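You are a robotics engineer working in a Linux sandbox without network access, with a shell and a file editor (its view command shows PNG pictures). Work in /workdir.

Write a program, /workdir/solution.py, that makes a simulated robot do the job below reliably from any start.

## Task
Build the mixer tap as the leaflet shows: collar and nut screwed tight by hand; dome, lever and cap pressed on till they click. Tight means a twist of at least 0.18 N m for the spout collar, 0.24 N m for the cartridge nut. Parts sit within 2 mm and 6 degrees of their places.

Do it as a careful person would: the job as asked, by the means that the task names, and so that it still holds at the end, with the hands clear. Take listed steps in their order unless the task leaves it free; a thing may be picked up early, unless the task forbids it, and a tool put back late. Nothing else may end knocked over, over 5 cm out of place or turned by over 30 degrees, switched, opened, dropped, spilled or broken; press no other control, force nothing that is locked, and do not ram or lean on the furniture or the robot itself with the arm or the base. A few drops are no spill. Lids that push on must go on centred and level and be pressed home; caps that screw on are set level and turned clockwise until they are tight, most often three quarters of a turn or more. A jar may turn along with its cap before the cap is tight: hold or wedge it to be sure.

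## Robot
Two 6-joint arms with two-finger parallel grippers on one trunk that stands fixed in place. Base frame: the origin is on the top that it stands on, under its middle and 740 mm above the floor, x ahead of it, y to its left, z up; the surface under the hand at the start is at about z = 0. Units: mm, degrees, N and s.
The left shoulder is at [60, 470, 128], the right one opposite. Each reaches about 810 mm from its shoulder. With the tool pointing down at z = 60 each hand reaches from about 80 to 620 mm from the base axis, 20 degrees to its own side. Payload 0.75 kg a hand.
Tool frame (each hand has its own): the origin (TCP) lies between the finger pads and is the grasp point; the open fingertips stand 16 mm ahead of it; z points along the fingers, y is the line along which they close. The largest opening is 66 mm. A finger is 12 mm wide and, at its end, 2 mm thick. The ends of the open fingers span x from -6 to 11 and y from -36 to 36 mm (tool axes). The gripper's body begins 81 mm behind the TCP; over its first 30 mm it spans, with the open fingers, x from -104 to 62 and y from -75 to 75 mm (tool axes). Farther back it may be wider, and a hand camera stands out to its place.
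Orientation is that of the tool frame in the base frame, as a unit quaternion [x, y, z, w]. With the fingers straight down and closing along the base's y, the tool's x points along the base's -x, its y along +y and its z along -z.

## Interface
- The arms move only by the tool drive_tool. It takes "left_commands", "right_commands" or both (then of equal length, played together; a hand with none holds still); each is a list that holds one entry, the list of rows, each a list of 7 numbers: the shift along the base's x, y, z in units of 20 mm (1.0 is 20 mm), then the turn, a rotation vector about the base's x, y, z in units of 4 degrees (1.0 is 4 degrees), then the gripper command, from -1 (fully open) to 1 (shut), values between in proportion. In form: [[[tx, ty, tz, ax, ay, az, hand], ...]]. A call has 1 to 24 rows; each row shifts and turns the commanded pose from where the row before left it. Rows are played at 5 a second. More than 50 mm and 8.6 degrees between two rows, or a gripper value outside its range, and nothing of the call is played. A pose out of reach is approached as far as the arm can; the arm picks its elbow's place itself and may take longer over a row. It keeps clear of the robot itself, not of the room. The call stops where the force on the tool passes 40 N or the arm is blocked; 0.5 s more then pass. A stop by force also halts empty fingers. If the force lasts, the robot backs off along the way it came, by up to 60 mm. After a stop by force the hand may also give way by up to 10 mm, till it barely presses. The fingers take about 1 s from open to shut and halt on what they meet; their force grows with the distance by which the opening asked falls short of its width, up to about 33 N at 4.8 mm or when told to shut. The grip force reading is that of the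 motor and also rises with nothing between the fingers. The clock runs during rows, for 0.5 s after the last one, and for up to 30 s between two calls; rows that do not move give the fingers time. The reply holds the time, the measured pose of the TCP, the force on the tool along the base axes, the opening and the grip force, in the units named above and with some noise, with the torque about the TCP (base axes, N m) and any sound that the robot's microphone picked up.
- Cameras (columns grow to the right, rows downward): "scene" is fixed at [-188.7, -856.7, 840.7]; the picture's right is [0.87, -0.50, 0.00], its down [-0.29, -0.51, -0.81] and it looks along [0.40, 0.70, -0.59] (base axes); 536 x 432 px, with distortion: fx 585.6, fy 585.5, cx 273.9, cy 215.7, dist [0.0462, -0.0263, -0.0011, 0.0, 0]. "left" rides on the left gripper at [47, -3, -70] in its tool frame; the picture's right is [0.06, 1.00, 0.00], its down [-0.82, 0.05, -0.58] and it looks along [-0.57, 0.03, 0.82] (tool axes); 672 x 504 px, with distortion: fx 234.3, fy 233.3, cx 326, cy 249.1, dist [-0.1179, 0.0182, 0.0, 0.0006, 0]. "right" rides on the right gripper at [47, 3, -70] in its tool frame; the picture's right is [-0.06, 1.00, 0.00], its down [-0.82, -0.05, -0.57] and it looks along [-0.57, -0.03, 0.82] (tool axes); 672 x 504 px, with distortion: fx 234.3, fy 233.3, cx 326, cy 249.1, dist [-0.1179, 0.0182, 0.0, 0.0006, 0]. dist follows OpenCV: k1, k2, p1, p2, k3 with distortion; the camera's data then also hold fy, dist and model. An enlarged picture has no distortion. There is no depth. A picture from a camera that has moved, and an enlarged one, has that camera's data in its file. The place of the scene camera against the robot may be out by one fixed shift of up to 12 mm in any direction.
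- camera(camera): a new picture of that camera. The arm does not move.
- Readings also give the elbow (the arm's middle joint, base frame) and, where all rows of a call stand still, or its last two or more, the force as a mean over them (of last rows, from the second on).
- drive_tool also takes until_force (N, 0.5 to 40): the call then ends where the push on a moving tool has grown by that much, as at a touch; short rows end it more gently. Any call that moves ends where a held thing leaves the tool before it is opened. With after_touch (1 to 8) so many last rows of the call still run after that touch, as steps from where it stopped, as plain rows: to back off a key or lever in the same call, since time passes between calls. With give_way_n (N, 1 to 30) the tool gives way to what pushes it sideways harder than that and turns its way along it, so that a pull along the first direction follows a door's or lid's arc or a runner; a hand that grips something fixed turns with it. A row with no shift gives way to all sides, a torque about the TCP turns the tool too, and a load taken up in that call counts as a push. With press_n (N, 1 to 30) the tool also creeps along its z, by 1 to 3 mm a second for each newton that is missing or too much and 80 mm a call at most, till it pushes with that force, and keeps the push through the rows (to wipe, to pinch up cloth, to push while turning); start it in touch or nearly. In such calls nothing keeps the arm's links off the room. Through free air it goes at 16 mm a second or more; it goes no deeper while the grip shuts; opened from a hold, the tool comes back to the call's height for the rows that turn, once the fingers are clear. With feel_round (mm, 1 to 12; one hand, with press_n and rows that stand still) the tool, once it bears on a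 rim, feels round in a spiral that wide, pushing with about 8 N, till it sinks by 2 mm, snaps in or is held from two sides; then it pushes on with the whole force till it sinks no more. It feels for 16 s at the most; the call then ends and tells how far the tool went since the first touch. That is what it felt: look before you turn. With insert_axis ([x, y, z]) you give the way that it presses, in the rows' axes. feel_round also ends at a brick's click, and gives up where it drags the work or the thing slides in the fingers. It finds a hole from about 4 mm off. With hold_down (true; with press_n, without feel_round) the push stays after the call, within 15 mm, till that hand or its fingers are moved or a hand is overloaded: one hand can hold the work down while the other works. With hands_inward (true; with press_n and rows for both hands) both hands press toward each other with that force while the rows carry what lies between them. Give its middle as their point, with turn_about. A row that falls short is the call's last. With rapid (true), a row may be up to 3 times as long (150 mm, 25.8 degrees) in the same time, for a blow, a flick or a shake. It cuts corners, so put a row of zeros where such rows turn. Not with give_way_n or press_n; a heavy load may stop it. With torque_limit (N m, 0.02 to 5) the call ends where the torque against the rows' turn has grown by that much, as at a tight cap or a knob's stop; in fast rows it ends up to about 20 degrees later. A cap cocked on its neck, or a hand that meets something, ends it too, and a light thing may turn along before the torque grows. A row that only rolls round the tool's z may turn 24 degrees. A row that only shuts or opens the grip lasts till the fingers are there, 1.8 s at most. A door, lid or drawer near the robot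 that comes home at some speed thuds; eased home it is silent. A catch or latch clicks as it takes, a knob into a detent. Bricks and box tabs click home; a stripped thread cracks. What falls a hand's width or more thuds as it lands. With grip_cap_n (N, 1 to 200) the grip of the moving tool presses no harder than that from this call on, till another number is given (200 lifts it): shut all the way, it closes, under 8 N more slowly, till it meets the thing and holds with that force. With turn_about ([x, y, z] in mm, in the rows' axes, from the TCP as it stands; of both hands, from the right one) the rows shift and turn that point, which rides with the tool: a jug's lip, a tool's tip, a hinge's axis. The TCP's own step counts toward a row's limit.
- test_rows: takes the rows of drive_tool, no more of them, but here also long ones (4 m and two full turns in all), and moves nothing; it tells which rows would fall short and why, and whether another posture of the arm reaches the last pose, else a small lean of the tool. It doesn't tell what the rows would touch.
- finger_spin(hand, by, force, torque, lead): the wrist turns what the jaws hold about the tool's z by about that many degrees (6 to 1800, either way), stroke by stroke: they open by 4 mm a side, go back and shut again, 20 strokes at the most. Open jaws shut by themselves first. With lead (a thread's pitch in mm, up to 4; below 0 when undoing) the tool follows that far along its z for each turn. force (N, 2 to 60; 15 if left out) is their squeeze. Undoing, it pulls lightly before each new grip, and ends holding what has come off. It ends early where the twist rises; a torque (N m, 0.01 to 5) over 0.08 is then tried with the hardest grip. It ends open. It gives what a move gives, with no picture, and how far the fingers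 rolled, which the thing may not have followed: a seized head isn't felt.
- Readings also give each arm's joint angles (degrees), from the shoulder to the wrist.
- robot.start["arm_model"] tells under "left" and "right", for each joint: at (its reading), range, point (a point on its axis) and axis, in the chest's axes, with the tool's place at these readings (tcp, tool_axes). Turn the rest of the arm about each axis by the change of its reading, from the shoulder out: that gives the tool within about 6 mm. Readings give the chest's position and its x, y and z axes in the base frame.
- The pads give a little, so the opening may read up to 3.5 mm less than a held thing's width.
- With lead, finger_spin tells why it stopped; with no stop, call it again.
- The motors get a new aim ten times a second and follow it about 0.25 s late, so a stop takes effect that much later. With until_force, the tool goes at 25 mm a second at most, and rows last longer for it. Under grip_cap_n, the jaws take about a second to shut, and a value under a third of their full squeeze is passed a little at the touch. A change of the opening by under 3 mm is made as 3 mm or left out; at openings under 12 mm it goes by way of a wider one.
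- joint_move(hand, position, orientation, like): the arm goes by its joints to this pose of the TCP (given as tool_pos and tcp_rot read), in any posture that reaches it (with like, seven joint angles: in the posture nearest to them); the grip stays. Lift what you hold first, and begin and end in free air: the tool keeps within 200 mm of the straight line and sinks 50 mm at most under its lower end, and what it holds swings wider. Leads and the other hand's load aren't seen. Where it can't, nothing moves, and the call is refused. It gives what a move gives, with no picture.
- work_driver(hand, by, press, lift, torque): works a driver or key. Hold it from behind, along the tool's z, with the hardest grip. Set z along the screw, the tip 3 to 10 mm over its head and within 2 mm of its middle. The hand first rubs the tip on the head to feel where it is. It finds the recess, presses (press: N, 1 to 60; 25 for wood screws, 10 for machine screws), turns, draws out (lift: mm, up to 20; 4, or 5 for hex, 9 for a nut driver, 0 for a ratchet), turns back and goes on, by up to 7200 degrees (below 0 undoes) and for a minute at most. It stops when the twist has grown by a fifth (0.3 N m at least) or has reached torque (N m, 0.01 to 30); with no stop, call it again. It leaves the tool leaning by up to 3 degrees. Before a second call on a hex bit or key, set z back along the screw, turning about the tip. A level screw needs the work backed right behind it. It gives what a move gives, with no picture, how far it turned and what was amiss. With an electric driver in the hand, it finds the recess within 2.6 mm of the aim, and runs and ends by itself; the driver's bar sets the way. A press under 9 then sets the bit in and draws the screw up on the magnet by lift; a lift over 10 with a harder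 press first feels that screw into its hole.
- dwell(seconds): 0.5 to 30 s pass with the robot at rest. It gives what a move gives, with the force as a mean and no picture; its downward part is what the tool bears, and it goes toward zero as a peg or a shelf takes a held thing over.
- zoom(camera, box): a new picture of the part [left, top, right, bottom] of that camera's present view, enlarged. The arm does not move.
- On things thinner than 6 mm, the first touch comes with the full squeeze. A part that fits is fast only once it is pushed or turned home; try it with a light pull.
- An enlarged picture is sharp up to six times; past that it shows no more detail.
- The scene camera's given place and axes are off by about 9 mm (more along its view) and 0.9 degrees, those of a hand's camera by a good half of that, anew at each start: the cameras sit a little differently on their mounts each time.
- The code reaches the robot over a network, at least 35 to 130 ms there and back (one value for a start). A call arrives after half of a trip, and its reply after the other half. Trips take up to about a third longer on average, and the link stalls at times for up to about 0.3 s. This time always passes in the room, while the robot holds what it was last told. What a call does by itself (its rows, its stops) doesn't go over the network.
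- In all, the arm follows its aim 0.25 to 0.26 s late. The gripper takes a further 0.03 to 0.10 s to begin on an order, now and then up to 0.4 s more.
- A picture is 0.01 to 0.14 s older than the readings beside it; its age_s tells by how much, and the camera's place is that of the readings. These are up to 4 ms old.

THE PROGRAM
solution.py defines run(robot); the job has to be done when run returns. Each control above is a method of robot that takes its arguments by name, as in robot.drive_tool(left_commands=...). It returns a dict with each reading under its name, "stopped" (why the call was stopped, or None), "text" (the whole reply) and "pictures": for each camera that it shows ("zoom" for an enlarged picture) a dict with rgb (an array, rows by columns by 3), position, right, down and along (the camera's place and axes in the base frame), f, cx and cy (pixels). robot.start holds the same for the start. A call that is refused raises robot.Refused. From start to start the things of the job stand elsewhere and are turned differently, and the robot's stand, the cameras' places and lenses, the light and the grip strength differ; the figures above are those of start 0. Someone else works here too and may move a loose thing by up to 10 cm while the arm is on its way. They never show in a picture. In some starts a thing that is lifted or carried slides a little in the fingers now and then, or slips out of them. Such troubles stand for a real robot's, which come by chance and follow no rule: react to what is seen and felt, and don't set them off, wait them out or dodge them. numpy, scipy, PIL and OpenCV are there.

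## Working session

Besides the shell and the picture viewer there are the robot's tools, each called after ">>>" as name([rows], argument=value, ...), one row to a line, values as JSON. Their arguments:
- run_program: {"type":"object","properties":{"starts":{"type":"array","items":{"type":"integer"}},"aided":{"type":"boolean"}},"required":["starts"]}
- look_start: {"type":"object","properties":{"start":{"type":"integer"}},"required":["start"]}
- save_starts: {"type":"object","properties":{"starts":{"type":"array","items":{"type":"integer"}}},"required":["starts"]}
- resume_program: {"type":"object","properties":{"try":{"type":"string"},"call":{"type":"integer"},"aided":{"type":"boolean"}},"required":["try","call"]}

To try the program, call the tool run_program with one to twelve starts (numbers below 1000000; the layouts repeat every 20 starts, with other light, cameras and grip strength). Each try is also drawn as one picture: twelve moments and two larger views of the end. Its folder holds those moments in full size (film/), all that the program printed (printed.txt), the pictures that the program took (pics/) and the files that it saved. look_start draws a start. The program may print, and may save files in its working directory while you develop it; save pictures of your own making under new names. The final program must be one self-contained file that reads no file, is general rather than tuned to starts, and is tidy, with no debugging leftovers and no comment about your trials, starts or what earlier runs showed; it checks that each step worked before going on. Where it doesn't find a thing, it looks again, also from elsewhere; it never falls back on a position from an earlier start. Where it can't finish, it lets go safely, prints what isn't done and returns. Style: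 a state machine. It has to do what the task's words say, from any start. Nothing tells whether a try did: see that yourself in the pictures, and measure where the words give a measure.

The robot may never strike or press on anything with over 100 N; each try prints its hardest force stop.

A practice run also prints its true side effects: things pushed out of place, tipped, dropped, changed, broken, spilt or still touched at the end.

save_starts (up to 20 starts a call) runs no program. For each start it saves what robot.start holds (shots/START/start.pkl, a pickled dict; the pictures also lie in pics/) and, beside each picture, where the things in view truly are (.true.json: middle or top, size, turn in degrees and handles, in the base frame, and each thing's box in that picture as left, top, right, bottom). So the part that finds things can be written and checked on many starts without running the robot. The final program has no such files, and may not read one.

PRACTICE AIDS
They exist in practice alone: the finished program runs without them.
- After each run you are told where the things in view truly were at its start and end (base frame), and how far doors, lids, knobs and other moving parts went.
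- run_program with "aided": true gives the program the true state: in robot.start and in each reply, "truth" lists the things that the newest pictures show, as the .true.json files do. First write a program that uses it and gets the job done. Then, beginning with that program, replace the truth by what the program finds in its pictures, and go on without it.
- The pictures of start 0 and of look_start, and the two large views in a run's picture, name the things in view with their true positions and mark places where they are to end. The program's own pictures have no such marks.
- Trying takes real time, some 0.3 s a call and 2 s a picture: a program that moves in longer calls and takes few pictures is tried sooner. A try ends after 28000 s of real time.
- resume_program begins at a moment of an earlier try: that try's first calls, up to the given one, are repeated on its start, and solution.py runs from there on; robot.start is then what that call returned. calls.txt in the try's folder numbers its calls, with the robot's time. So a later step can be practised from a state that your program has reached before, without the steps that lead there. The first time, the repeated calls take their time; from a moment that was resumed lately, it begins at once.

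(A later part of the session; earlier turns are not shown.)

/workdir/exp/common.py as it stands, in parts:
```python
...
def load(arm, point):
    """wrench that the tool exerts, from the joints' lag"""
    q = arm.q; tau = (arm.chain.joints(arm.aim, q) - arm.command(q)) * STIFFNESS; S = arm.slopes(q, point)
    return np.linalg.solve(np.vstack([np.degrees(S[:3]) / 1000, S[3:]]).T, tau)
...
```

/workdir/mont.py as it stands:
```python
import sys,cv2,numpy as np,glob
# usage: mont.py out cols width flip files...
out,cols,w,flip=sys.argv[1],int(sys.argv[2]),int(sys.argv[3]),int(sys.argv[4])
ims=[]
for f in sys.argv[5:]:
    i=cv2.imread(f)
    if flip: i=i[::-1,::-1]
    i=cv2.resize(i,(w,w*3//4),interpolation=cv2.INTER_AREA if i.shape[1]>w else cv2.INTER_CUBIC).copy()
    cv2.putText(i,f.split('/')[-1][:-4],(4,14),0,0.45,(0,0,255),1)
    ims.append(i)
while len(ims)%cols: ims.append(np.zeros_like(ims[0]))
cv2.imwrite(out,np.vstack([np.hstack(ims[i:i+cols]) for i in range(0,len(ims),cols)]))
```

```bash
cd /workdir && cat exp/common.py exp/e2.py exp/e3.py exp/e4.py exp/e5.py dv.py off.py dry.py t15.py t16.py
```

```text
NAMES = {'lower slide ring': 'slide ring', 'upper slide ring': 'slide ring', 'spout': 'tap spout', 'collar': 'spout collar', 'cartridge': 'tap cartridge', 'nut': 'cartridge nut', 'dome': 'dome cover', 'lever': 'tap lever', 'cap': 'lever cap'}
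def from_truth(rig):
    o = origin(rig)
    for p in rig.parts:
        ts = sorted([t for t in rig.start['truth'] if t['name'] == NAMES[p.name]], key=lambda t: t['centre'][0]); t = ts[-1] if p.name.startswith('upper') else ts[0]
        c = np.array(t['centre']) - o; R = np.eye(3)
        if p.name == 'spout': R = rot(-1.7 * Y)
        if p.name == 'lever': R = rot(-2.5 * Y)
        if p.name == 'cartridge': R = rot(t['yaw'] * Z) @ rot(10.4 * X)
        mid = p.shape.middle if p.name not in ('cap', 'cartridge') else np.array([0, 0, 2. if p.name == 'cap' else 43.5])
        p.T = pose(c - R @ mid, R); rig.solids[p.name] = p.solids()
    rig.solids['leaflet'] = [box([215, -450, 0], [600, 450, 290])]
    rig.solids['nest'] = [box([-55, -185, 0], [-5, -135, 24])]
def st(T): return np.r_[T[:3, 3], rotvec(T[:3, :3])]
def tell(arm, tag, part=None):
    say(f'{tag:12s}', len(arm.rig.robot.log) - 1, 'part' if part else 'tool', st(arm.tool @ arm.held) if part else st(arm.tool), 'F', arm.reads('contact_force'), 'M', arm.reads('wrist_torque'), 'open', arm.reads('opening'), arm.reads('grasp_force'))
def examine(arm, part, **kw):
    arm.travel(viewpoint(arm, carry(part.T, part.shape.middle), 170, **kw), rest=4)
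    v = arm.close_up(frame_for(part.shape, part.T, 10)); f = Fit(part.shape, [v], part.T, (2, 2, 0.7, 1, 1, 2))
    say('examine', part.name, gap(f.T, part.T), round(f.score, 2), f.count); part.T = f.T; arm.rig.solids[part.name] = part.solids()
def take(rig, part, **kw):
    t = time.time(); arm, T = plan_grasp(rig, part, **kw); say('plan', part.name, arm.hand, heading(T[:3, 1]) - 90, between(T[:3, 2], -Z), round(time.time() - t, 1))
    held = inverse(T) @ part.T; arm.jaws = OPEN
    if kw.get('park', size(arm.other.tool[:2, 3] - part.T[:2, 3]) < 260): park(arm.other)
    examine(arm, part); T = part.T @ inverse(held)
    arm.jaws = min(OPEN, part.width + 16)
    up = part.shape.high - part.grip + 18
    arm.travel(arm.posture(raised(T, up))); arm.settle(raised(T, up), within=1.5, height=4)
    arm.glide(raised(T, 0.5), 5); say('  miss', gap(T, arm.tool)); ok = arm.settle(T, within=1.0, height=1.5); say('  miss', gap(T, arm.tool), ok)
    arm.set_jaws(0, rest=7); arm.held = inverse(arm.tool) @ part.T; tell(arm, 'closed', part)
    del rig.solids[part.name]
    arm.glide(raised(arm.tool, part.lift), 5, rest=3); tell(arm, 'lifted', part)
    arm.cargo = carry(arm.held, part.shape.skin)
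    in_hand(arm, part)
    return arm
def in_hand(arm, part):
    T = arm.tool @ arm.held; v = arm.close_up(frame_for(part.shape, T, 6)); tool = v.T @ inverse(arm.mount)
    c = Fit(COLUMN, [v], np.eye(4), (1, 1, 1, .05, .05, .05), screens=[drum(27, *(T[2, 3] + np.array([part.shape.low, part.shape.high])))] if part.shape is not RING else ()) if size(T[:2, 3]) < 20 else None
    if c: say('  column', c.T[:3, 3], round(c.score, 2), c.count)
    f = Fit(part.shape, [v], tool @ arm.held, (1.5, 1.5, 1.5, 3, 3, 2)); held = inverse(tool) @ f.T
    say('in hand', part.name, gap(held, arm.held), round(f.score, 2), f.count); arm.held = held
def watch(arm, part, go=True):
    o = arm.other
    if go and size(o.tool[:2, 3]) > 200:
        q = viewpoint(o, np.array([0, 0, 130.]), 230, leans=(40, 50, 30), yaws=(0, -30, 30))
        o.travel(q, rest=4)
    v = o.close_up(np.array([[x, y, z] for x in (-40, 40) for y in (-40, 40) for z in (80, 230)]))
    if part is not None:
        T = arm.tool @ arm.held; f = Fit(part.shape, [v], T, screens=arm.rig.solids['column'][:1] + [drum(21.5, 90, 163)]); say('  watch', st(f.T), 'vs own', gap(f.T, T), round(f.score, 2))
def hover(arm, part, ahead=None):
    rig = arm.rig
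    turn = setting_turn(arm, part, arm.held)[1]; say('turn', turn)
    if ahead is not None: turn = bearing(arm, np.zeros(3)) + ahead - yaw_of(inverse(arm.held))
    goal = lambda z: part.at(z, turn) @ inverse(arm.held)
    arm.travel(arm.posture(goal(part.entry + 14)), step=22, rest=3); tell(arm, 'over', part); in_hand(arm, part)
    return goal
def let_go(arm, part, back=45):
    part.T = arm.tool @ arm.held
    arm.set_jaws(min(OPEN, part.width + 16), rest=6); arm.cargo = np.zeros((0, 3)); tell(arm, 'opened')
    arm.rig.solids[part.name] = part.solids(); withdraw(arm)

def lag(arm):
    return arm.chain.joints(arm.aim, arm.q) - arm.q

def withdraw(arm):
    T = arm.tool; way = unit(-T[:3, 2] + 0.3 * unit((arm.shoulder - T[:3, 3]) * [1, 1, 0]) * 0)
    for back in range(20, 120, 5):
        if clearance(carry(shifted(T, back * way), hand_points(arm.jaws)), arm.rig.obstacles()) > 16: break
    arm.glide(shifted(T, back * way), 10, rest=0)
def descend_to(arm, part, goal, zs, step=3):
    arm.glide(goal(part.entry + 4), 3); ok = arm.settle(goal(part.entry + 4), arm.held[:3, 3], 0.9, tries=3); tell(arm, f'hover {ok}', part)
    for z in zs:
        arm.glide(goal(z), step, learn=False); tell(arm, f'down {z}', part)
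def yaw_of(T): return heading(T[:3, 1]) - 90
def load(arm, point):
    """wrench that the tool exerts, from the joints' lag"""
    q = arm.q; tau = (arm.chain.joints(arm.aim, q) - arm.command(q)) * STIFFNESS; S = arm.slopes(q, point)
    return np.linalg.solve(np.vstack([np.degrees(S[:3]) / 1000, S[3:]]).T, tau)
def twist(arm, part, angle, force=3, rate=4, rest=2, **kw):
    P = arm.tool @ arm.held; T0 = pose(P[2, 3] * Z, rot(heading(P[:3, 0]) * Z)) @ inverse(arm.held); qs = []; q = arm.q
    n = int(abs(angle) / rate + 0.99)
    for s in np.arange(1, n + 1) / n:
        q = arm.posture(turned(T0, -angle * s * Z, np.zeros(3)), q); qs.append(q)
    arm.follow(qs, rest=rest, push=(arm.held[:3, 3], [np.array([0, 0, -force, 0, 0, 0.])] * n), **kw)
    tell(arm, f'twist {angle}', part); say('      load', load(arm, arm.held[:3, 3]), 'yaw', round(yaw_of(arm.tool), 1), 'lost', round(wrap(yaw_of(arm.tool) - yaw_of(T0) + angle), 2))
def slide(arm, shifts, rest=2, **kw):
    """pure translations of the command"""
    A = arm.aim; q = arm.q
    arm.send([arm.chain.joints(shifted(A, arm.base[:3, :3].T @ s), q) for s in shifts], rest, **kw)
def aim_in(arm, goal, point, within=0.6, tries=6):
    qg = arm.posture(goal, arm.q); S = arm.slopes(qg, point)
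    side = unit(S[:3, 0]); d = np.linalg.solve(S, np.r_[-7 * Z + 2.0 * side, 0, 0, 0]); way = np.sign(d) * (np.abs(d) > 0.08)
    arm.way = way; A = arm.chain.tool(arm.command(qg)); band = 2 * FRICTION * way
    for k in range(tries):
        c = arm.chain.joints(A, qg); back = c - d - band
        arm.send([back, back, c - 0.7 * d, c - 0.3 * d, c], rest=1)
        miss = carry(goal, point) - carry(arm.tool, point); say('     pass', -miss)
        if size(miss[:2]) < within and abs(miss[2]) < 2: return True
        A = shifted(A, arm.base[:3, :3].T @ miss * (1.0 if k == 0 else 0.6))
    return False
def swing(arm, part, z, a, b, lean, force=0, rate=8, rest=0, ease=True, **kw):
    q = arm.q; qs = []; n = abs(b - a) / rate
    for s in (eased(n / 1.15) if ease else np.arange(1, int(n + .99) + 1) / int(n + .99)):
        q = arm.posture(grasp_pose(part, part.at(z), a + s * (b - a), lean), q); qs.append(q)
    try: arm.follow(qs, rest=rest, learn=False, push=(PAD, [np.array([0, 0, -force, 0, 0, 0.])] * len(qs)), **kw)
    except Setback as e: say('   STOP', e); return False
    finally: say(f'swing {b:6.1f}', len(arm.rig.robot.log) - 1, carry(arm.tool, PAD) - part.grip * Z, 'lost', round(wrap(yaw_of(arm.tool) - b), 2), 'F', arm.reads('contact_force'), 'M', arm.reads('wrist_torque'), 'J6', round(lag(arm)[5], 2), 'open', arm.reads('opening'))
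    return True
RESUME='/workdir/runs/010_start0/ck_survey.pkl'
def main(rig):
    part = rig.parts[0]; arm = take(rig, part); goal = hover(arm, part); watch(arm, part); checkpoint(rig, 'ring_over')
    arm.glide(goal(part.entry + 4), 3); ok = arm.settle(goal(part.entry + 4), arm.held[:3, 3], 0.7); tell(arm, f'hover {ok}', part)
    for z in (158, 150, 125, 98):
        arm.glide(goal(z), 2.5, learn=False); tell(arm, f'down {z}', part)
        if z in (158, 98): watch(arm, part, False)
    let_go(arm, part); watch(arm, None, False); checkpoint(rig, 'ring1')
RESUME='/workdir/runs/011_start0/ck_ring1.pkl'
def main(rig):
    rig.parts[0].T = rig.parts[0].at(90); rig.solids[rig.parts[0].name] = rig.parts[0].solids()
    withdraw(rig.arms[0]); park(rig.arms[1])
    part = rig.parts[1]; arm = take(rig, part); say('lag', lag(arm), arm.command(arm.q) - arm.q); goal = hover(arm, part); say('lag', lag(arm), arm.command(arm.q) - arm.q)
    watch(arm, part); checkpoint(rig, 'spout_over')
    arm.glide(goal(part.entry + 4), 3); ok = arm.settle(goal(part.entry + 4), arm.held[:3, 3], 0.7); tell(arm, f'hover {ok}', part)
    for z in (157, 145, 130, 115, 100, 90):
        arm.glide(goal(z), 2.5, learn=False); tell(arm, f'down {z}', part)
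        if z in (157, 90): watch(arm, part, False)
    in_hand(arm, part); checkpoint(rig, 'spout_down')
RESUME='/workdir/runs/013_start0/ck_spout_down.pkl'
def main(rig):
    arm = rig.arms[0]; let_go(arm, rig.parts[1]); watch(arm, rig.parts[1], False) if 0 else None
    part = rig.parts[2]; arm = take(rig, part, park=False) if 0 else take(rig, part); goal = hover(arm, part)
    descend_to(arm, part, goal, (157, 147)); let_go(arm, part); watch(arm, None, False); checkpoint(rig, 'ring2')
    part = rig.parts[3]; arm = take(rig, part, leans=[30]); goal = hover(arm, part, 45); checkpoint(rig, 'collar_over')
    descend_to(arm, part, goal, (157, 150, 144)); in_hand(arm, part); watch(arm, part, False); checkpoint(rig, 'collar_on')
    for k in range(6): twist(arm, part, 15)
    in_hand(arm, part); watch(arm, part, False); checkpoint(rig, 'collar_90')
RESUME='/workdir/runs/014_start0/ck_collar_90.pkl'
def main(rig):
    part = rig.parts[3]; arm = rig.arms[0]; b = bearing(arm, np.zeros(3)); z = 153; lean = 32
    arm.trim[:] = [0, -0.25, 0.3, 0, 0, 0]; park(arm.other)
    for k in range(16):
        arm.set_jaws(OPEN, rest=2)
        swing(arm, part, z, yaw_of(arm.tool), b + 50, lean, rest=1)
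        arm.set_jaws(0, rest=3); arm.held = inverse(arm.tool) @ part.at(z); tell(arm, 'closed', part)
        ok = swing(arm, part, z, b + 50, b - 50, lean, 2, torque_limit=0.25)
        v = arm.close_up(frame_for(COLLAR, part.at(z), 8))
        f = Fit(COLLAR, [v], part.at(z), (1, 1, 1.5, 1, 1, .1), screens=[drum(21.5, 90, 163)]); say('  collar', f.T[:3, 3], round(f.score, 2), [(t['centre'], t['yaw']) for t in truth(rig, 'spout collar')])
        z = max(148, z - 0.5)
        if not ok: break
    checkpoint(rig, 'collar_stop'); a = yaw_of(arm.tool)
    if a < b - 10:
        arm.set_jaws(OPEN, rest=2); swing(arm, part, z, a, b + 30, lean, rest=1); arm.set_jaws(0, rest=3); a = yaw_of(arm.tool)
    for k in range(20):
        swing(arm, part, z, a - 2 * k, a - 2 * k - 2, lean, 1, rest=1, ease=False)
"""dev: loads src modules into this namespace, and runs' pictures"""
import glob, pickle, json, time, sys, os
for _f in sorted(glob.glob('/workdir/src/[a-y]_*.py')):
    exec(compile(open(_f).read(),_f,'exec'),globals())
np.set_printoptions(precision=2,suppress=True,linewidth=170)
def camT(p): return pose(p['position'],squared_up(np.c_[p['right'],p['down'],p['along']]))
def loadrun(run,origin=None):
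    run=glob.glob(f'/workdir/runs/{run}*')[0] if not os.path.isdir(f'/workdir/runs/{run}') else f'/workdir/runs/{run}'
    log=pickle.load(open(f'{run}/log.pkl','rb')); out=[]; last=None
    files={k:sorted(glob.glob(f'{run}/pics/*_{k}.png')) for k in ('left','right','scene','zoom')}
    if origin is None:
        t=[t for t in log[0][2].get('truth',[]) if t['name']=='tap body']
        origin=np.array([*t[0]['centre'][:2],0.]) if t else np.array([370,-15,0.])
    for i,(n,kw,r) in enumerate(log):
        if 'left_tool_pos' in r: last=r
        for k,p in r['pictures'].items():
            f=files[k].pop(0); p=dict(p); p['rgb']=cv2.imread(f)[:,:,::-1].copy()
            v=View(p,shifted(camT(p),-origin)); v.T0=v.T.copy(); v.reading=last; v.cam=kw.get('camera',k); v.kind=k; v.i=i; v.file=f; v.truth=r.get('truth'); out.append(v)
    return log,out,origin
def save(name,rgb): cv2.imwrite(f'/workdir/v/{name}.png',np.ascontiguousarray(np.clip(rgb,0,255).astype(np.uint8)[...,::-1]) if rgb.ndim==3 else np.clip(rgb,0,255).astype(np.uint8))
def tile(ims,cols):
    ims=list(ims); h=max(i.shape[0] for i in ims); w=max(i.shape[1] for i in ims)
    ims=[np.pad(i,((0,h-i.shape[0]),(0,w-i.shape[1]))+((0,0),)*(i.ndim-2)) for i in ims]
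    while len(ims)%cols: ims.append(np.zeros_like(ims[0]))
    return np.vstack([np.hstack(ims[i:i+cols]) for i in range(0,len(ims),cols)])
def loadviews(run):
    d=glob.glob(f'/workdir/runs/{run}*')[0]
    log=pickle.load(open(d+'/log.pkl','rb')); S=pickle.load(open(d+'/state.pkl','rb'))
    files=sorted(f for f in glob.glob(d+'/pics/*.png'))
    pics=[(i,k,p) for i,(n,kw,r) in enumerate(log) for k,p in r['pictures'].items()]
    out={}
    for kind in ('left','right','scene','zoom'):
        fs=[f for f in files if f.endswith(f'_{kind}.png')]; ps=[x for x in pics if x[1]==kind]
        for f,(i,k,p) in zip(fs[::-1],ps[::-1]):
            s=S['views'].get(i)
            if not s: continue
            p=dict(p); p['rgb']=cv2.imread(f)[:,:,::-1].copy(); v=View(p,s['T']); v.tool=s['tool']; v.q=s['q']; v.hand=s['hand']; v.i=i; v.opening=s['opening']
            v.free=clear_of_fingers(v,s['tool'],s['opening'],1.0); v.n=int(os.path.basename(f)[:3]); out[v.n]=v
    return log,dict(sorted(out.items())),S
def overlay(v,shape,T,screens=(),scale=1.0,im=None,col=(0,255,0)):
    im=(cv2.resize(v.rgb,None,fx=scale,fy=scale,interpolation=cv2.INTER_CUBIC) if im is None else im).copy()
    P,N=visible_edges(shape,T,v,screens)
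    if len(P):
        for p in (v.pixels(P)+.5)*scale-.5: cv2.circle(im,(int(p[0]*16),int(p[1]*16)),14,col,-1,cv2.LINE_AA,4)
    return im
def heat(views,T,rs,zs):
    H=np.zeros((len(zs),len(rs)))
    for v in views:
        g=cv2.GaussianBlur(v.tones,(0,0),0.8); gx=cv2.Sobel(g,-1,1,0)/8; gy=cv2.Sobel(g,-1,0,1)/8
        a=np.radians(np.arange(0,360,4.))
        for i,z in enumerate(zs):
            f=lambda a:v.pixels(carry(T,np.stack([rs[:,None]*np.cos(a),rs[:,None]*np.sin(a),np.full((len(rs),len(a)),z)],-1)))
            u=f(a).astype(np.float32); t=unit(f(a+1e-3)-f(a))
            G=np.linalg.norm(cv2.remap(gx,u[...,0],u[...,1],1)*t[...,1:]-cv2.remap(gy,u[...,0],u[...,1],1)*t[...,:1],axis=-1)
            H[i]+=(G/(G+0.04)).mean(1)
    return H/len(views)
def peaks(H,rs,zs,n=10):
    from scipy.ndimage import maximum_filter
    P=np.argwhere(H==maximum_filter(H,5)); P=sorted(P,key=lambda p:-H[tuple(p)])[:n]
    return sorted([(round(float(rs[j]),1),round(float(zs[i]),1),round(float(H[i,j]),2)) for i,j in P],key=lambda p:-p[1])
def tilt(T): return between(T[:3,2],Z)
"""dev: offline rig from a checkpoint"""
import os
os.chdir('/tmp')
exec(open('/workdir/dv.py').read())
exec(open('/workdir/src/z_dev.py').read())
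exec(open('/workdir/exp/common.py').read())
os.chdir('/workdir')
class Fake:
    class Refused(Exception): pass
    def __init__(s): s.start={}
def offrig(path):
    return restore(Fake(), path)
class Dry:
    """kinematic stand-in: joints go where Arm.command meant them to"""
    class Refused(Exception): pass
    def __init__(s): s.start={}; s.log=[0]; s.time=0
    def _lite(s,r): return r
    def attach(s,rig): s.rig=rig; rig.robot=s; s.r=dict(rig.reading)
    def set(s,arm,q):
        T=arm.chain.tool(q); h=arm.hand; s.r=dict(s.r); j=np.zeros(7); j[JOINTS]=q
        s.r[h+'_joint angles']=list(j); s.r[h+'_tool_pos']=list(T[:3,3]); s.r['stopped']=None; s.r['text']=''
    def drive_tool(s,**kw):
        for arm in s.rig.arms:
            rows=kw.get(arm.hand+'_commands')
            if rows:
                assert len(rows[0])<=24
                s.time+=len(rows[0])/5+.5
                q=arm.q; c=arm.chain.joints(arm.aim,q)
                for _ in range(4): q=q+c-arm.command(q)
                s.set(arm,q); s.r[arm.hand+'_opening']=arm.jaws
        s.r['time_s']=s.time; s.log.append(0); return s.r
def dry(path):
    rig=offrig(path); Dry().attach(rig)
    class F:
        def __init__(s,shape,views,guess,*a,**k): s.T=guess; s.score=.6; s.count=100
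    def pic(arm,*a):
        v=View(arm.rig.start['pictures'][arm.hand],arm.tool@arm.mount); v.arm=arm; v.q=arm.q; return v
    globals()['Fit']=F; Arm.picture=pic; Arm.close_up=pic; globals()['checkpoint']=lambda *a:None
    globals()['say']=print
    return rig
truth=lambda *a:[]
exec(open('/workdir/off.py').read())
exec(open(sys.argv[1]).read())
rig=dry(RESUME); main(rig); print('sim time',rig.robot.time)
exec(open('/workdir/off.py').read())
def extract(runs, upto):
    """chain of (run, last call used); gives per-call joint command paths and readings"""
    out=[]; aim={}; ch=None
    for run,last in zip(runs,upto):
        log=pickle.load(open(f'runs/{run}/log.pkl','rb'))
        if ch is None:
            ch={h:Chain(log[0][2],h) for h in ('left','right')}; qq={h:np.array(log[0][2][h+'_joint angles'])[JOINTS] for h in ch}
        for n,kw,r in log[1:last+1]:
            if n not in('joint_move','drive_tool'): continue
            for h in ch:
                q=np.array(r[h+'_joint angles'])[JOINTS]; T,S=ch[h].slopes(q); q=q+solve(S[:3],np.array(r[h+'_tool_pos'])-T[:3,3],3.0)
                if n=='joint_move' and kw['hand']==h: aim[h]=pose(kw['position'],quaternion_matrix(kw['orientation']))
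                rows=kw.get(h+'_commands')
                if rows and h in aim:
                    c=ch[h].joints(aim[h],qq[h]); path=[c]
                    for row in rows[0]:
                        aim[h]=moved(aim[h],np.array(row[:6])*ROW_UNITS); c=ch[h].joints(aim[h],c) if c is not None else None; path.append(c)
                    if r['stopped']: aim[h]=pose(r[h+'_tool_pos'],quaternion_matrix(r[h+'_tcp_rot']))
                    elif c is not None: out.append(dict(h=h,ch=ch[h],path=np.array(path),q=q,run=run,rest=sum(1 for row in rows[0][::-1] if not np.any(row[:6])),F=r[h+'_contact_force'],open=r[h+'_opening'],t=r['time_s']))
                qq[h]=q
    return out
if __name__=='__main__':
    sets={'s0':extract(['010_start0','011_start0','013_start0','014_start0','019_start0'],[32,31,30,57,54]),'s1':extract(['008_start1'],[999]),'s5':extract(['008_start5'],[999]),'s0b':extract(['009_start0'],[999])}
    pickle.dump({k:[{a:b for a,b in d.items()} for d in v] for k,v in sets.items()},open('lagsets.pkl','wb'))
    for k,v in sets.items(): print(k,len(v))
exec(open('/workdir/dv.py').read())
sets=pickle.load(open('lagsets.pkl','rb'))
def parts(ch,q):
    T,points,axes=ch.frames(q)
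    mids=(points[1]+points[2])/2,(points[2]+points[4])/2,T[:3,3]-120*T[:3,2],T[:3,3]-120*T[:3,2]+10*T[:3,0],T[:3,3]-110*T[:3,2]
    g=[(np.cross(m-points,-Z)*axes).sum(1)*(np.arange(6)<c)/1000 for m,c in zip(mids,(2,3,6,6,6))]
    return np.array(g)
for name,D in sets.items():
  for h in ('left','right'):
    E=[d for d in D if d['h']==h]; rows=[]
    for d in E:
        p=d['path']; way=np.zeros(6); 
        for j in range(6):
            s=0
            for a,b in zip(p,p[1:]): s=np.clip(s+(b[j]-a[j])/(FRICTION[j]),-1,1)
            way[j]=s
        big=np.abs(p[-1]-p[0])>2.5*FRICTION
        if np.abs(p[-1]-p[0]).max()>3 and d['rest']>=1 and d['open']>55: rows.append((p[-1]-d['q'],way,big,parts(d['ch'],d['q']),d['rest']))
    if len(rows)<6: continue
    print(name,h,len(rows))
    for j in range(6):
        R=[r for r in rows if r[2][j] and abs(r[1][j])>.99]
        g=lambda r:-(5*r[3][0,j]+5*r[3][1,j]+5*r[3][2,j])/STIFFNESS[j]
        A=np.array([[1,r[1][j],g(r)] for r in R]); y=np.array([r[0][j] for r in R]); x=solve(A,y-A[:,2],[.01,.01,.05]); x[2]+=1
        print('   J',j+1,len(R),'const,fric,grav',x,'mean g',A[:,2].mean().round(2),'at mean',(x[0]+(x[2]-1)*A[:,2].mean()).round(2),'rms',(A@x-y).std().round(2))
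```

View /workdir/start0/pics/000_scene.png

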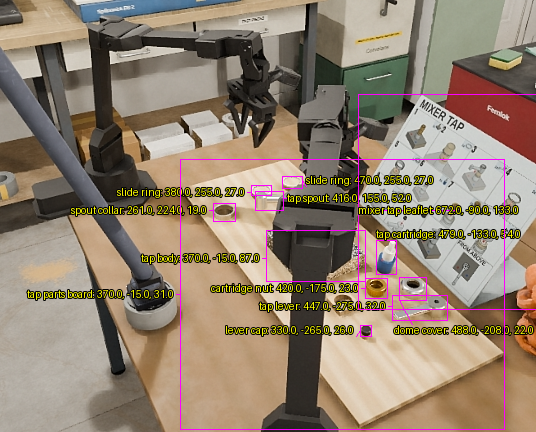

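```bash
cd /workdir && ls runs/009_start0/pics | tr '\n' ' '; ls v | tr '\n' ' '; python - <<'E'
import pickle
s=pickle.load(open('shots/0/start.pkl','rb'))
print(s.keys())
import json,glob
for f in glob.glob('shots/0/pics/*scene*.true.json'):
    for t in json.load(open(f)): print(t)
E
```

```text
000_left.json 000_left.png 000_right.json 000_right.png 000_scene.json 000_scene.png 006_left.json 006_left.png 008_left.json 008_left.png 012_left.json 012_left.png 015_left.json 015_left.png 019_left.json 019_left.png 021_left.json 021_left.png 025_right.json 025_right.png 029_right.json 029_right.png 034_right.json 034_right.png 037_right.json 037_right.png 039_right.json 039_right.png 042_right.json 042_right.png 101_zoom.json 101_zoom.png 103_zoom.json 103_zoom.png 107_zoom.json 107_zoom.png 109_zoom.json 109_zoom.png 112_zoom.json 112_zoom.png 115_zoom.json 115_zoom.png 118_zoom.json 118_zoom.png 120_zoom.json 120_zoom.png 124_zoom.json 124_zoom.png 126_zoom.json 126_zoom.png 128_zoom.json 128_zoom.png 132_zoom.json 132_zoom.png 134_zoom.json 134_zoom.png 137_zoom.json 137_zoom.png 139_zoom.json 139_zoom.png 141_zoom.json 141_zoom.png 209_zoom.json 209_zoom.png 211_zoom.json 211_zoom.png 214_zoom.json 214_zoom.png 217_zoom.json 217_zoom.png 219_zoom.json 219_zoom.png 221_zoom.json 221_zoom.png 223_zoom.json 223_zoom.png 227_zoom.json 227_zoom.png 229_zoom.json 229_zoom.png 231_zoom.json 231_zoom.png 234_zoom.json 234_zoom.png a.png b.png left0.png left1.png m.png mleft.png mright.png right0.png right1.png scene0.png scene1.png dict_keys(['stopped', 'text', 'time_s', 'left_tool_pos', 'left_tcp_rot', 'left_contact_force', 'left_wrist_torque', 'left_opening', 'left_grasp_force', 'left_joint angles', 'left_elbow', 'right_tool_pos', 'right_tcp_rot', 'right_contact_force', 'right_wrist_torque',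 'right_opening', 'right_grasp_force', 'right_joint angles', 'right_elbow', 'chest position', 'chest axes', 'pictures', 'arm_model'])
time_s
things
```

```bash
cd /workdir && python - <<'E'
import json,glob
for f in glob.glob('shots/0/pics/*scene*.true.json'):
    for t in json.load(open(f))['things']: print(t)
E
python mont.py v/m.png 4 420 0 runs/009_start0/pics/{124,126,128,132,134,137,139,141,209,211,214,217}_zoom.png
```

```text
{'name': 'slide ring', 'centre': [470.0, 255.0, 27.0], 'size': [52.0, 52.0, 5.0], 'yaw': 180.0, 'tilt': 0, 'foot_top_z': [24.0, 29.0], 'box': [282, 176, 302, 188]}
{'name': 'tap spout', 'centre': [416.0, 155.0, 52.0], 'size': [52.0, 200.0, 84.0], 'yaw': -90.0, 'tilt': 2, 'foot_top_z': [7.0, 98.0], 'box': [255, 191, 283, 210]}
{'name': 'slide ring', 'centre': [380.0, 255.0, 27.0], 'size': [52.0, 52.0, 5.0], 'yaw': 180.0, 'tilt': 0, 'foot_top_z': [24.0, 29.0], 'box': [251, 185, 271, 195]}
{'name': 'tap cartridge', 'centre': [479.0, -133.0, 54.0], 'size': [35.0, 35.0, 87.0], 'yaw': 5.0, 'tilt': 10, 'foot_top_z': [8.0, 100.0], 'box': [376, 240, 396, 274]}
{'name': 'spout collar', 'centre': [261.0, 224.0, 19.0], 'size': [52.0, 52.0, 14.0], 'yaw': 115.0, 'tilt': 0, 'foot_top_z': [12.0, 26.0], 'box': [213, 203, 235, 221]}
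{'name': 'cartridge nut', 'centre': [420.0, -175.0, 23.0], 'size': [41.0, 41.0, 22.0], 'yaw': -90.0, 'tilt': 0, 'foot_top_z': [12.0, 34.0], 'box': [365, 278, 387, 298]}
{'name': 'dome cover', 'centre': [488.0, -208.0, 22.0], 'size': [52.0, 52.0, 20.0], 'yaw': -101.0, 'tilt': 0, 'foot_top_z': [12.0, 32.0], 'box': [399, 277, 426, 300]}
{'name': 'tap lever', 'centre': [447.0, -275.0, 32.0], 'size': [38.0, 122.0, 41.0], 'yaw': -90.0, 'tilt': 2, 'foot_top_z': [8.0, 55.0], 'box': [392, 295, 447, 320]}
{'name': 'lever cap', 'centre': [330.0, -265.0, 26.0], 'size': [19.0, 19.0, 14.0], 'yaw': -90.0, 'tilt': 0, 'foot_top_z': [19.0, 34.0], 'box': [360, 325, 371, 336]}
{'name': 'tap body', 'centre': [370.0, -15.0, 87.0], 'size': [170.0, 150.0, 151.0], 'yaw': -90.0, 'tilt': 0, 'foot_top_z': [12.0, 163.0], 'box': [266, 230, 365, 281]}
{'name': 'tap parts board', 'centre': [370.0, -15.0, 31.0], 'size': [800.0, 320.0, 62.0], 'yaw': -90.0, 'tilt': 0, 'foot_top_z': [0.0, 62.0], 'box': [180, 159, 504, 429]}
{'name': 'mixer tap leaflet', 'centre': [672.0, -90.0, 133.0], 'size': [420.0, 193.0, 265.0], 'yaw': -93.0, 'tilt': 0, 'foot_top_z': [0.0, 265.0], 'box': [358, 94, 551, 309]}
```

View /workdir/v/m.png

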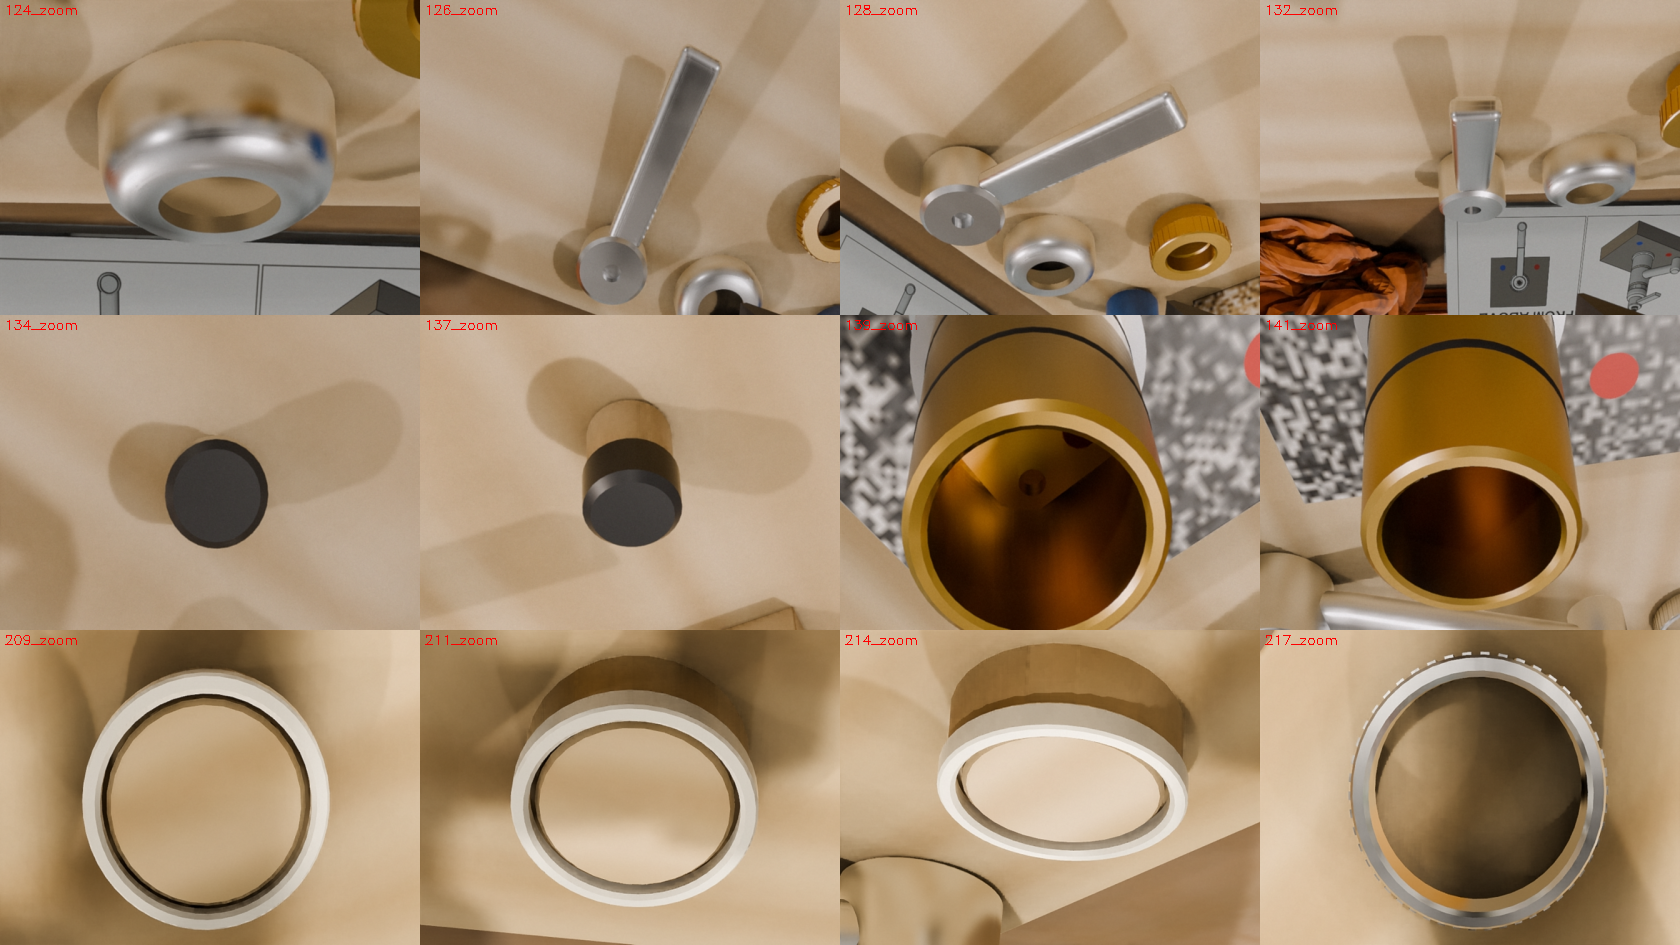

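```bash
cd /workdir && python mont.py v/m.png 4 420 1 runs/009_start0/pics/{101,103,107,109,112,115,118,120}_zoom.png; ls runs/002_start0/pics runs/003_start0/pics runs/004_start0/pics | tr '\n' ' '
```

```text
runs/002_start0/pics: 000_left.json 000_left.png 000_right.json 000_right.png 000_scene.json 000_scene.png 001_zoom.json 001_zoom.png 003_right.json 003_right.png 004_zoom.json 004_zoom.png 005_zoom.json 005_zoom.png  runs/003_start0/pics: 000_left.json 000_left.png 000_right.json 000_right.png 000_scene.json 000_scene.png 002_right.json 002_right.png 004_right.json 004_right.png 005_zoom.json 005_zoom.png 006_zoom.json 006_zoom.png 007_zoom.json 007_zoom.png 008_zoom.json 008_zoom.png 009_zoom.json 009_zoom.png 010_zoom.json 010_zoom.png 011_zoom.json 011_zoom.png 012_zoom.json 012_zoom.png 013_zoom.json 013_zoom.png 014_zoom.json 014_zoom.png 015_zoom.json 015_zoom.png 016_zoom.json 016_zoom.png  runs/004_start0/pics: 000_left.json 000_left.png 000_right.json 000_right.png 000_scene.json 000_scene.png 003_right.json 003_right.png 004_zoom.json 004_zoom.png 006_right.json 006_right.png 008_zoom.json 008_zoom.png 009_zoom.json 009_zoom.png 010_zoom.json 010_zoom.png 011_zoom.json 011_zoom.png 012_zoom.json 012_zoom.png 013_zoom.json 013_zoom.png 016_right.json 016_right.png 017_zoom.json 017_zoom.png 018_zoom.json 018_zoom.png 019_zoom.json 019_zoom.png 020_zoom.json 020_zoom.png 021_zoom.json 021_zoom.png 
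```

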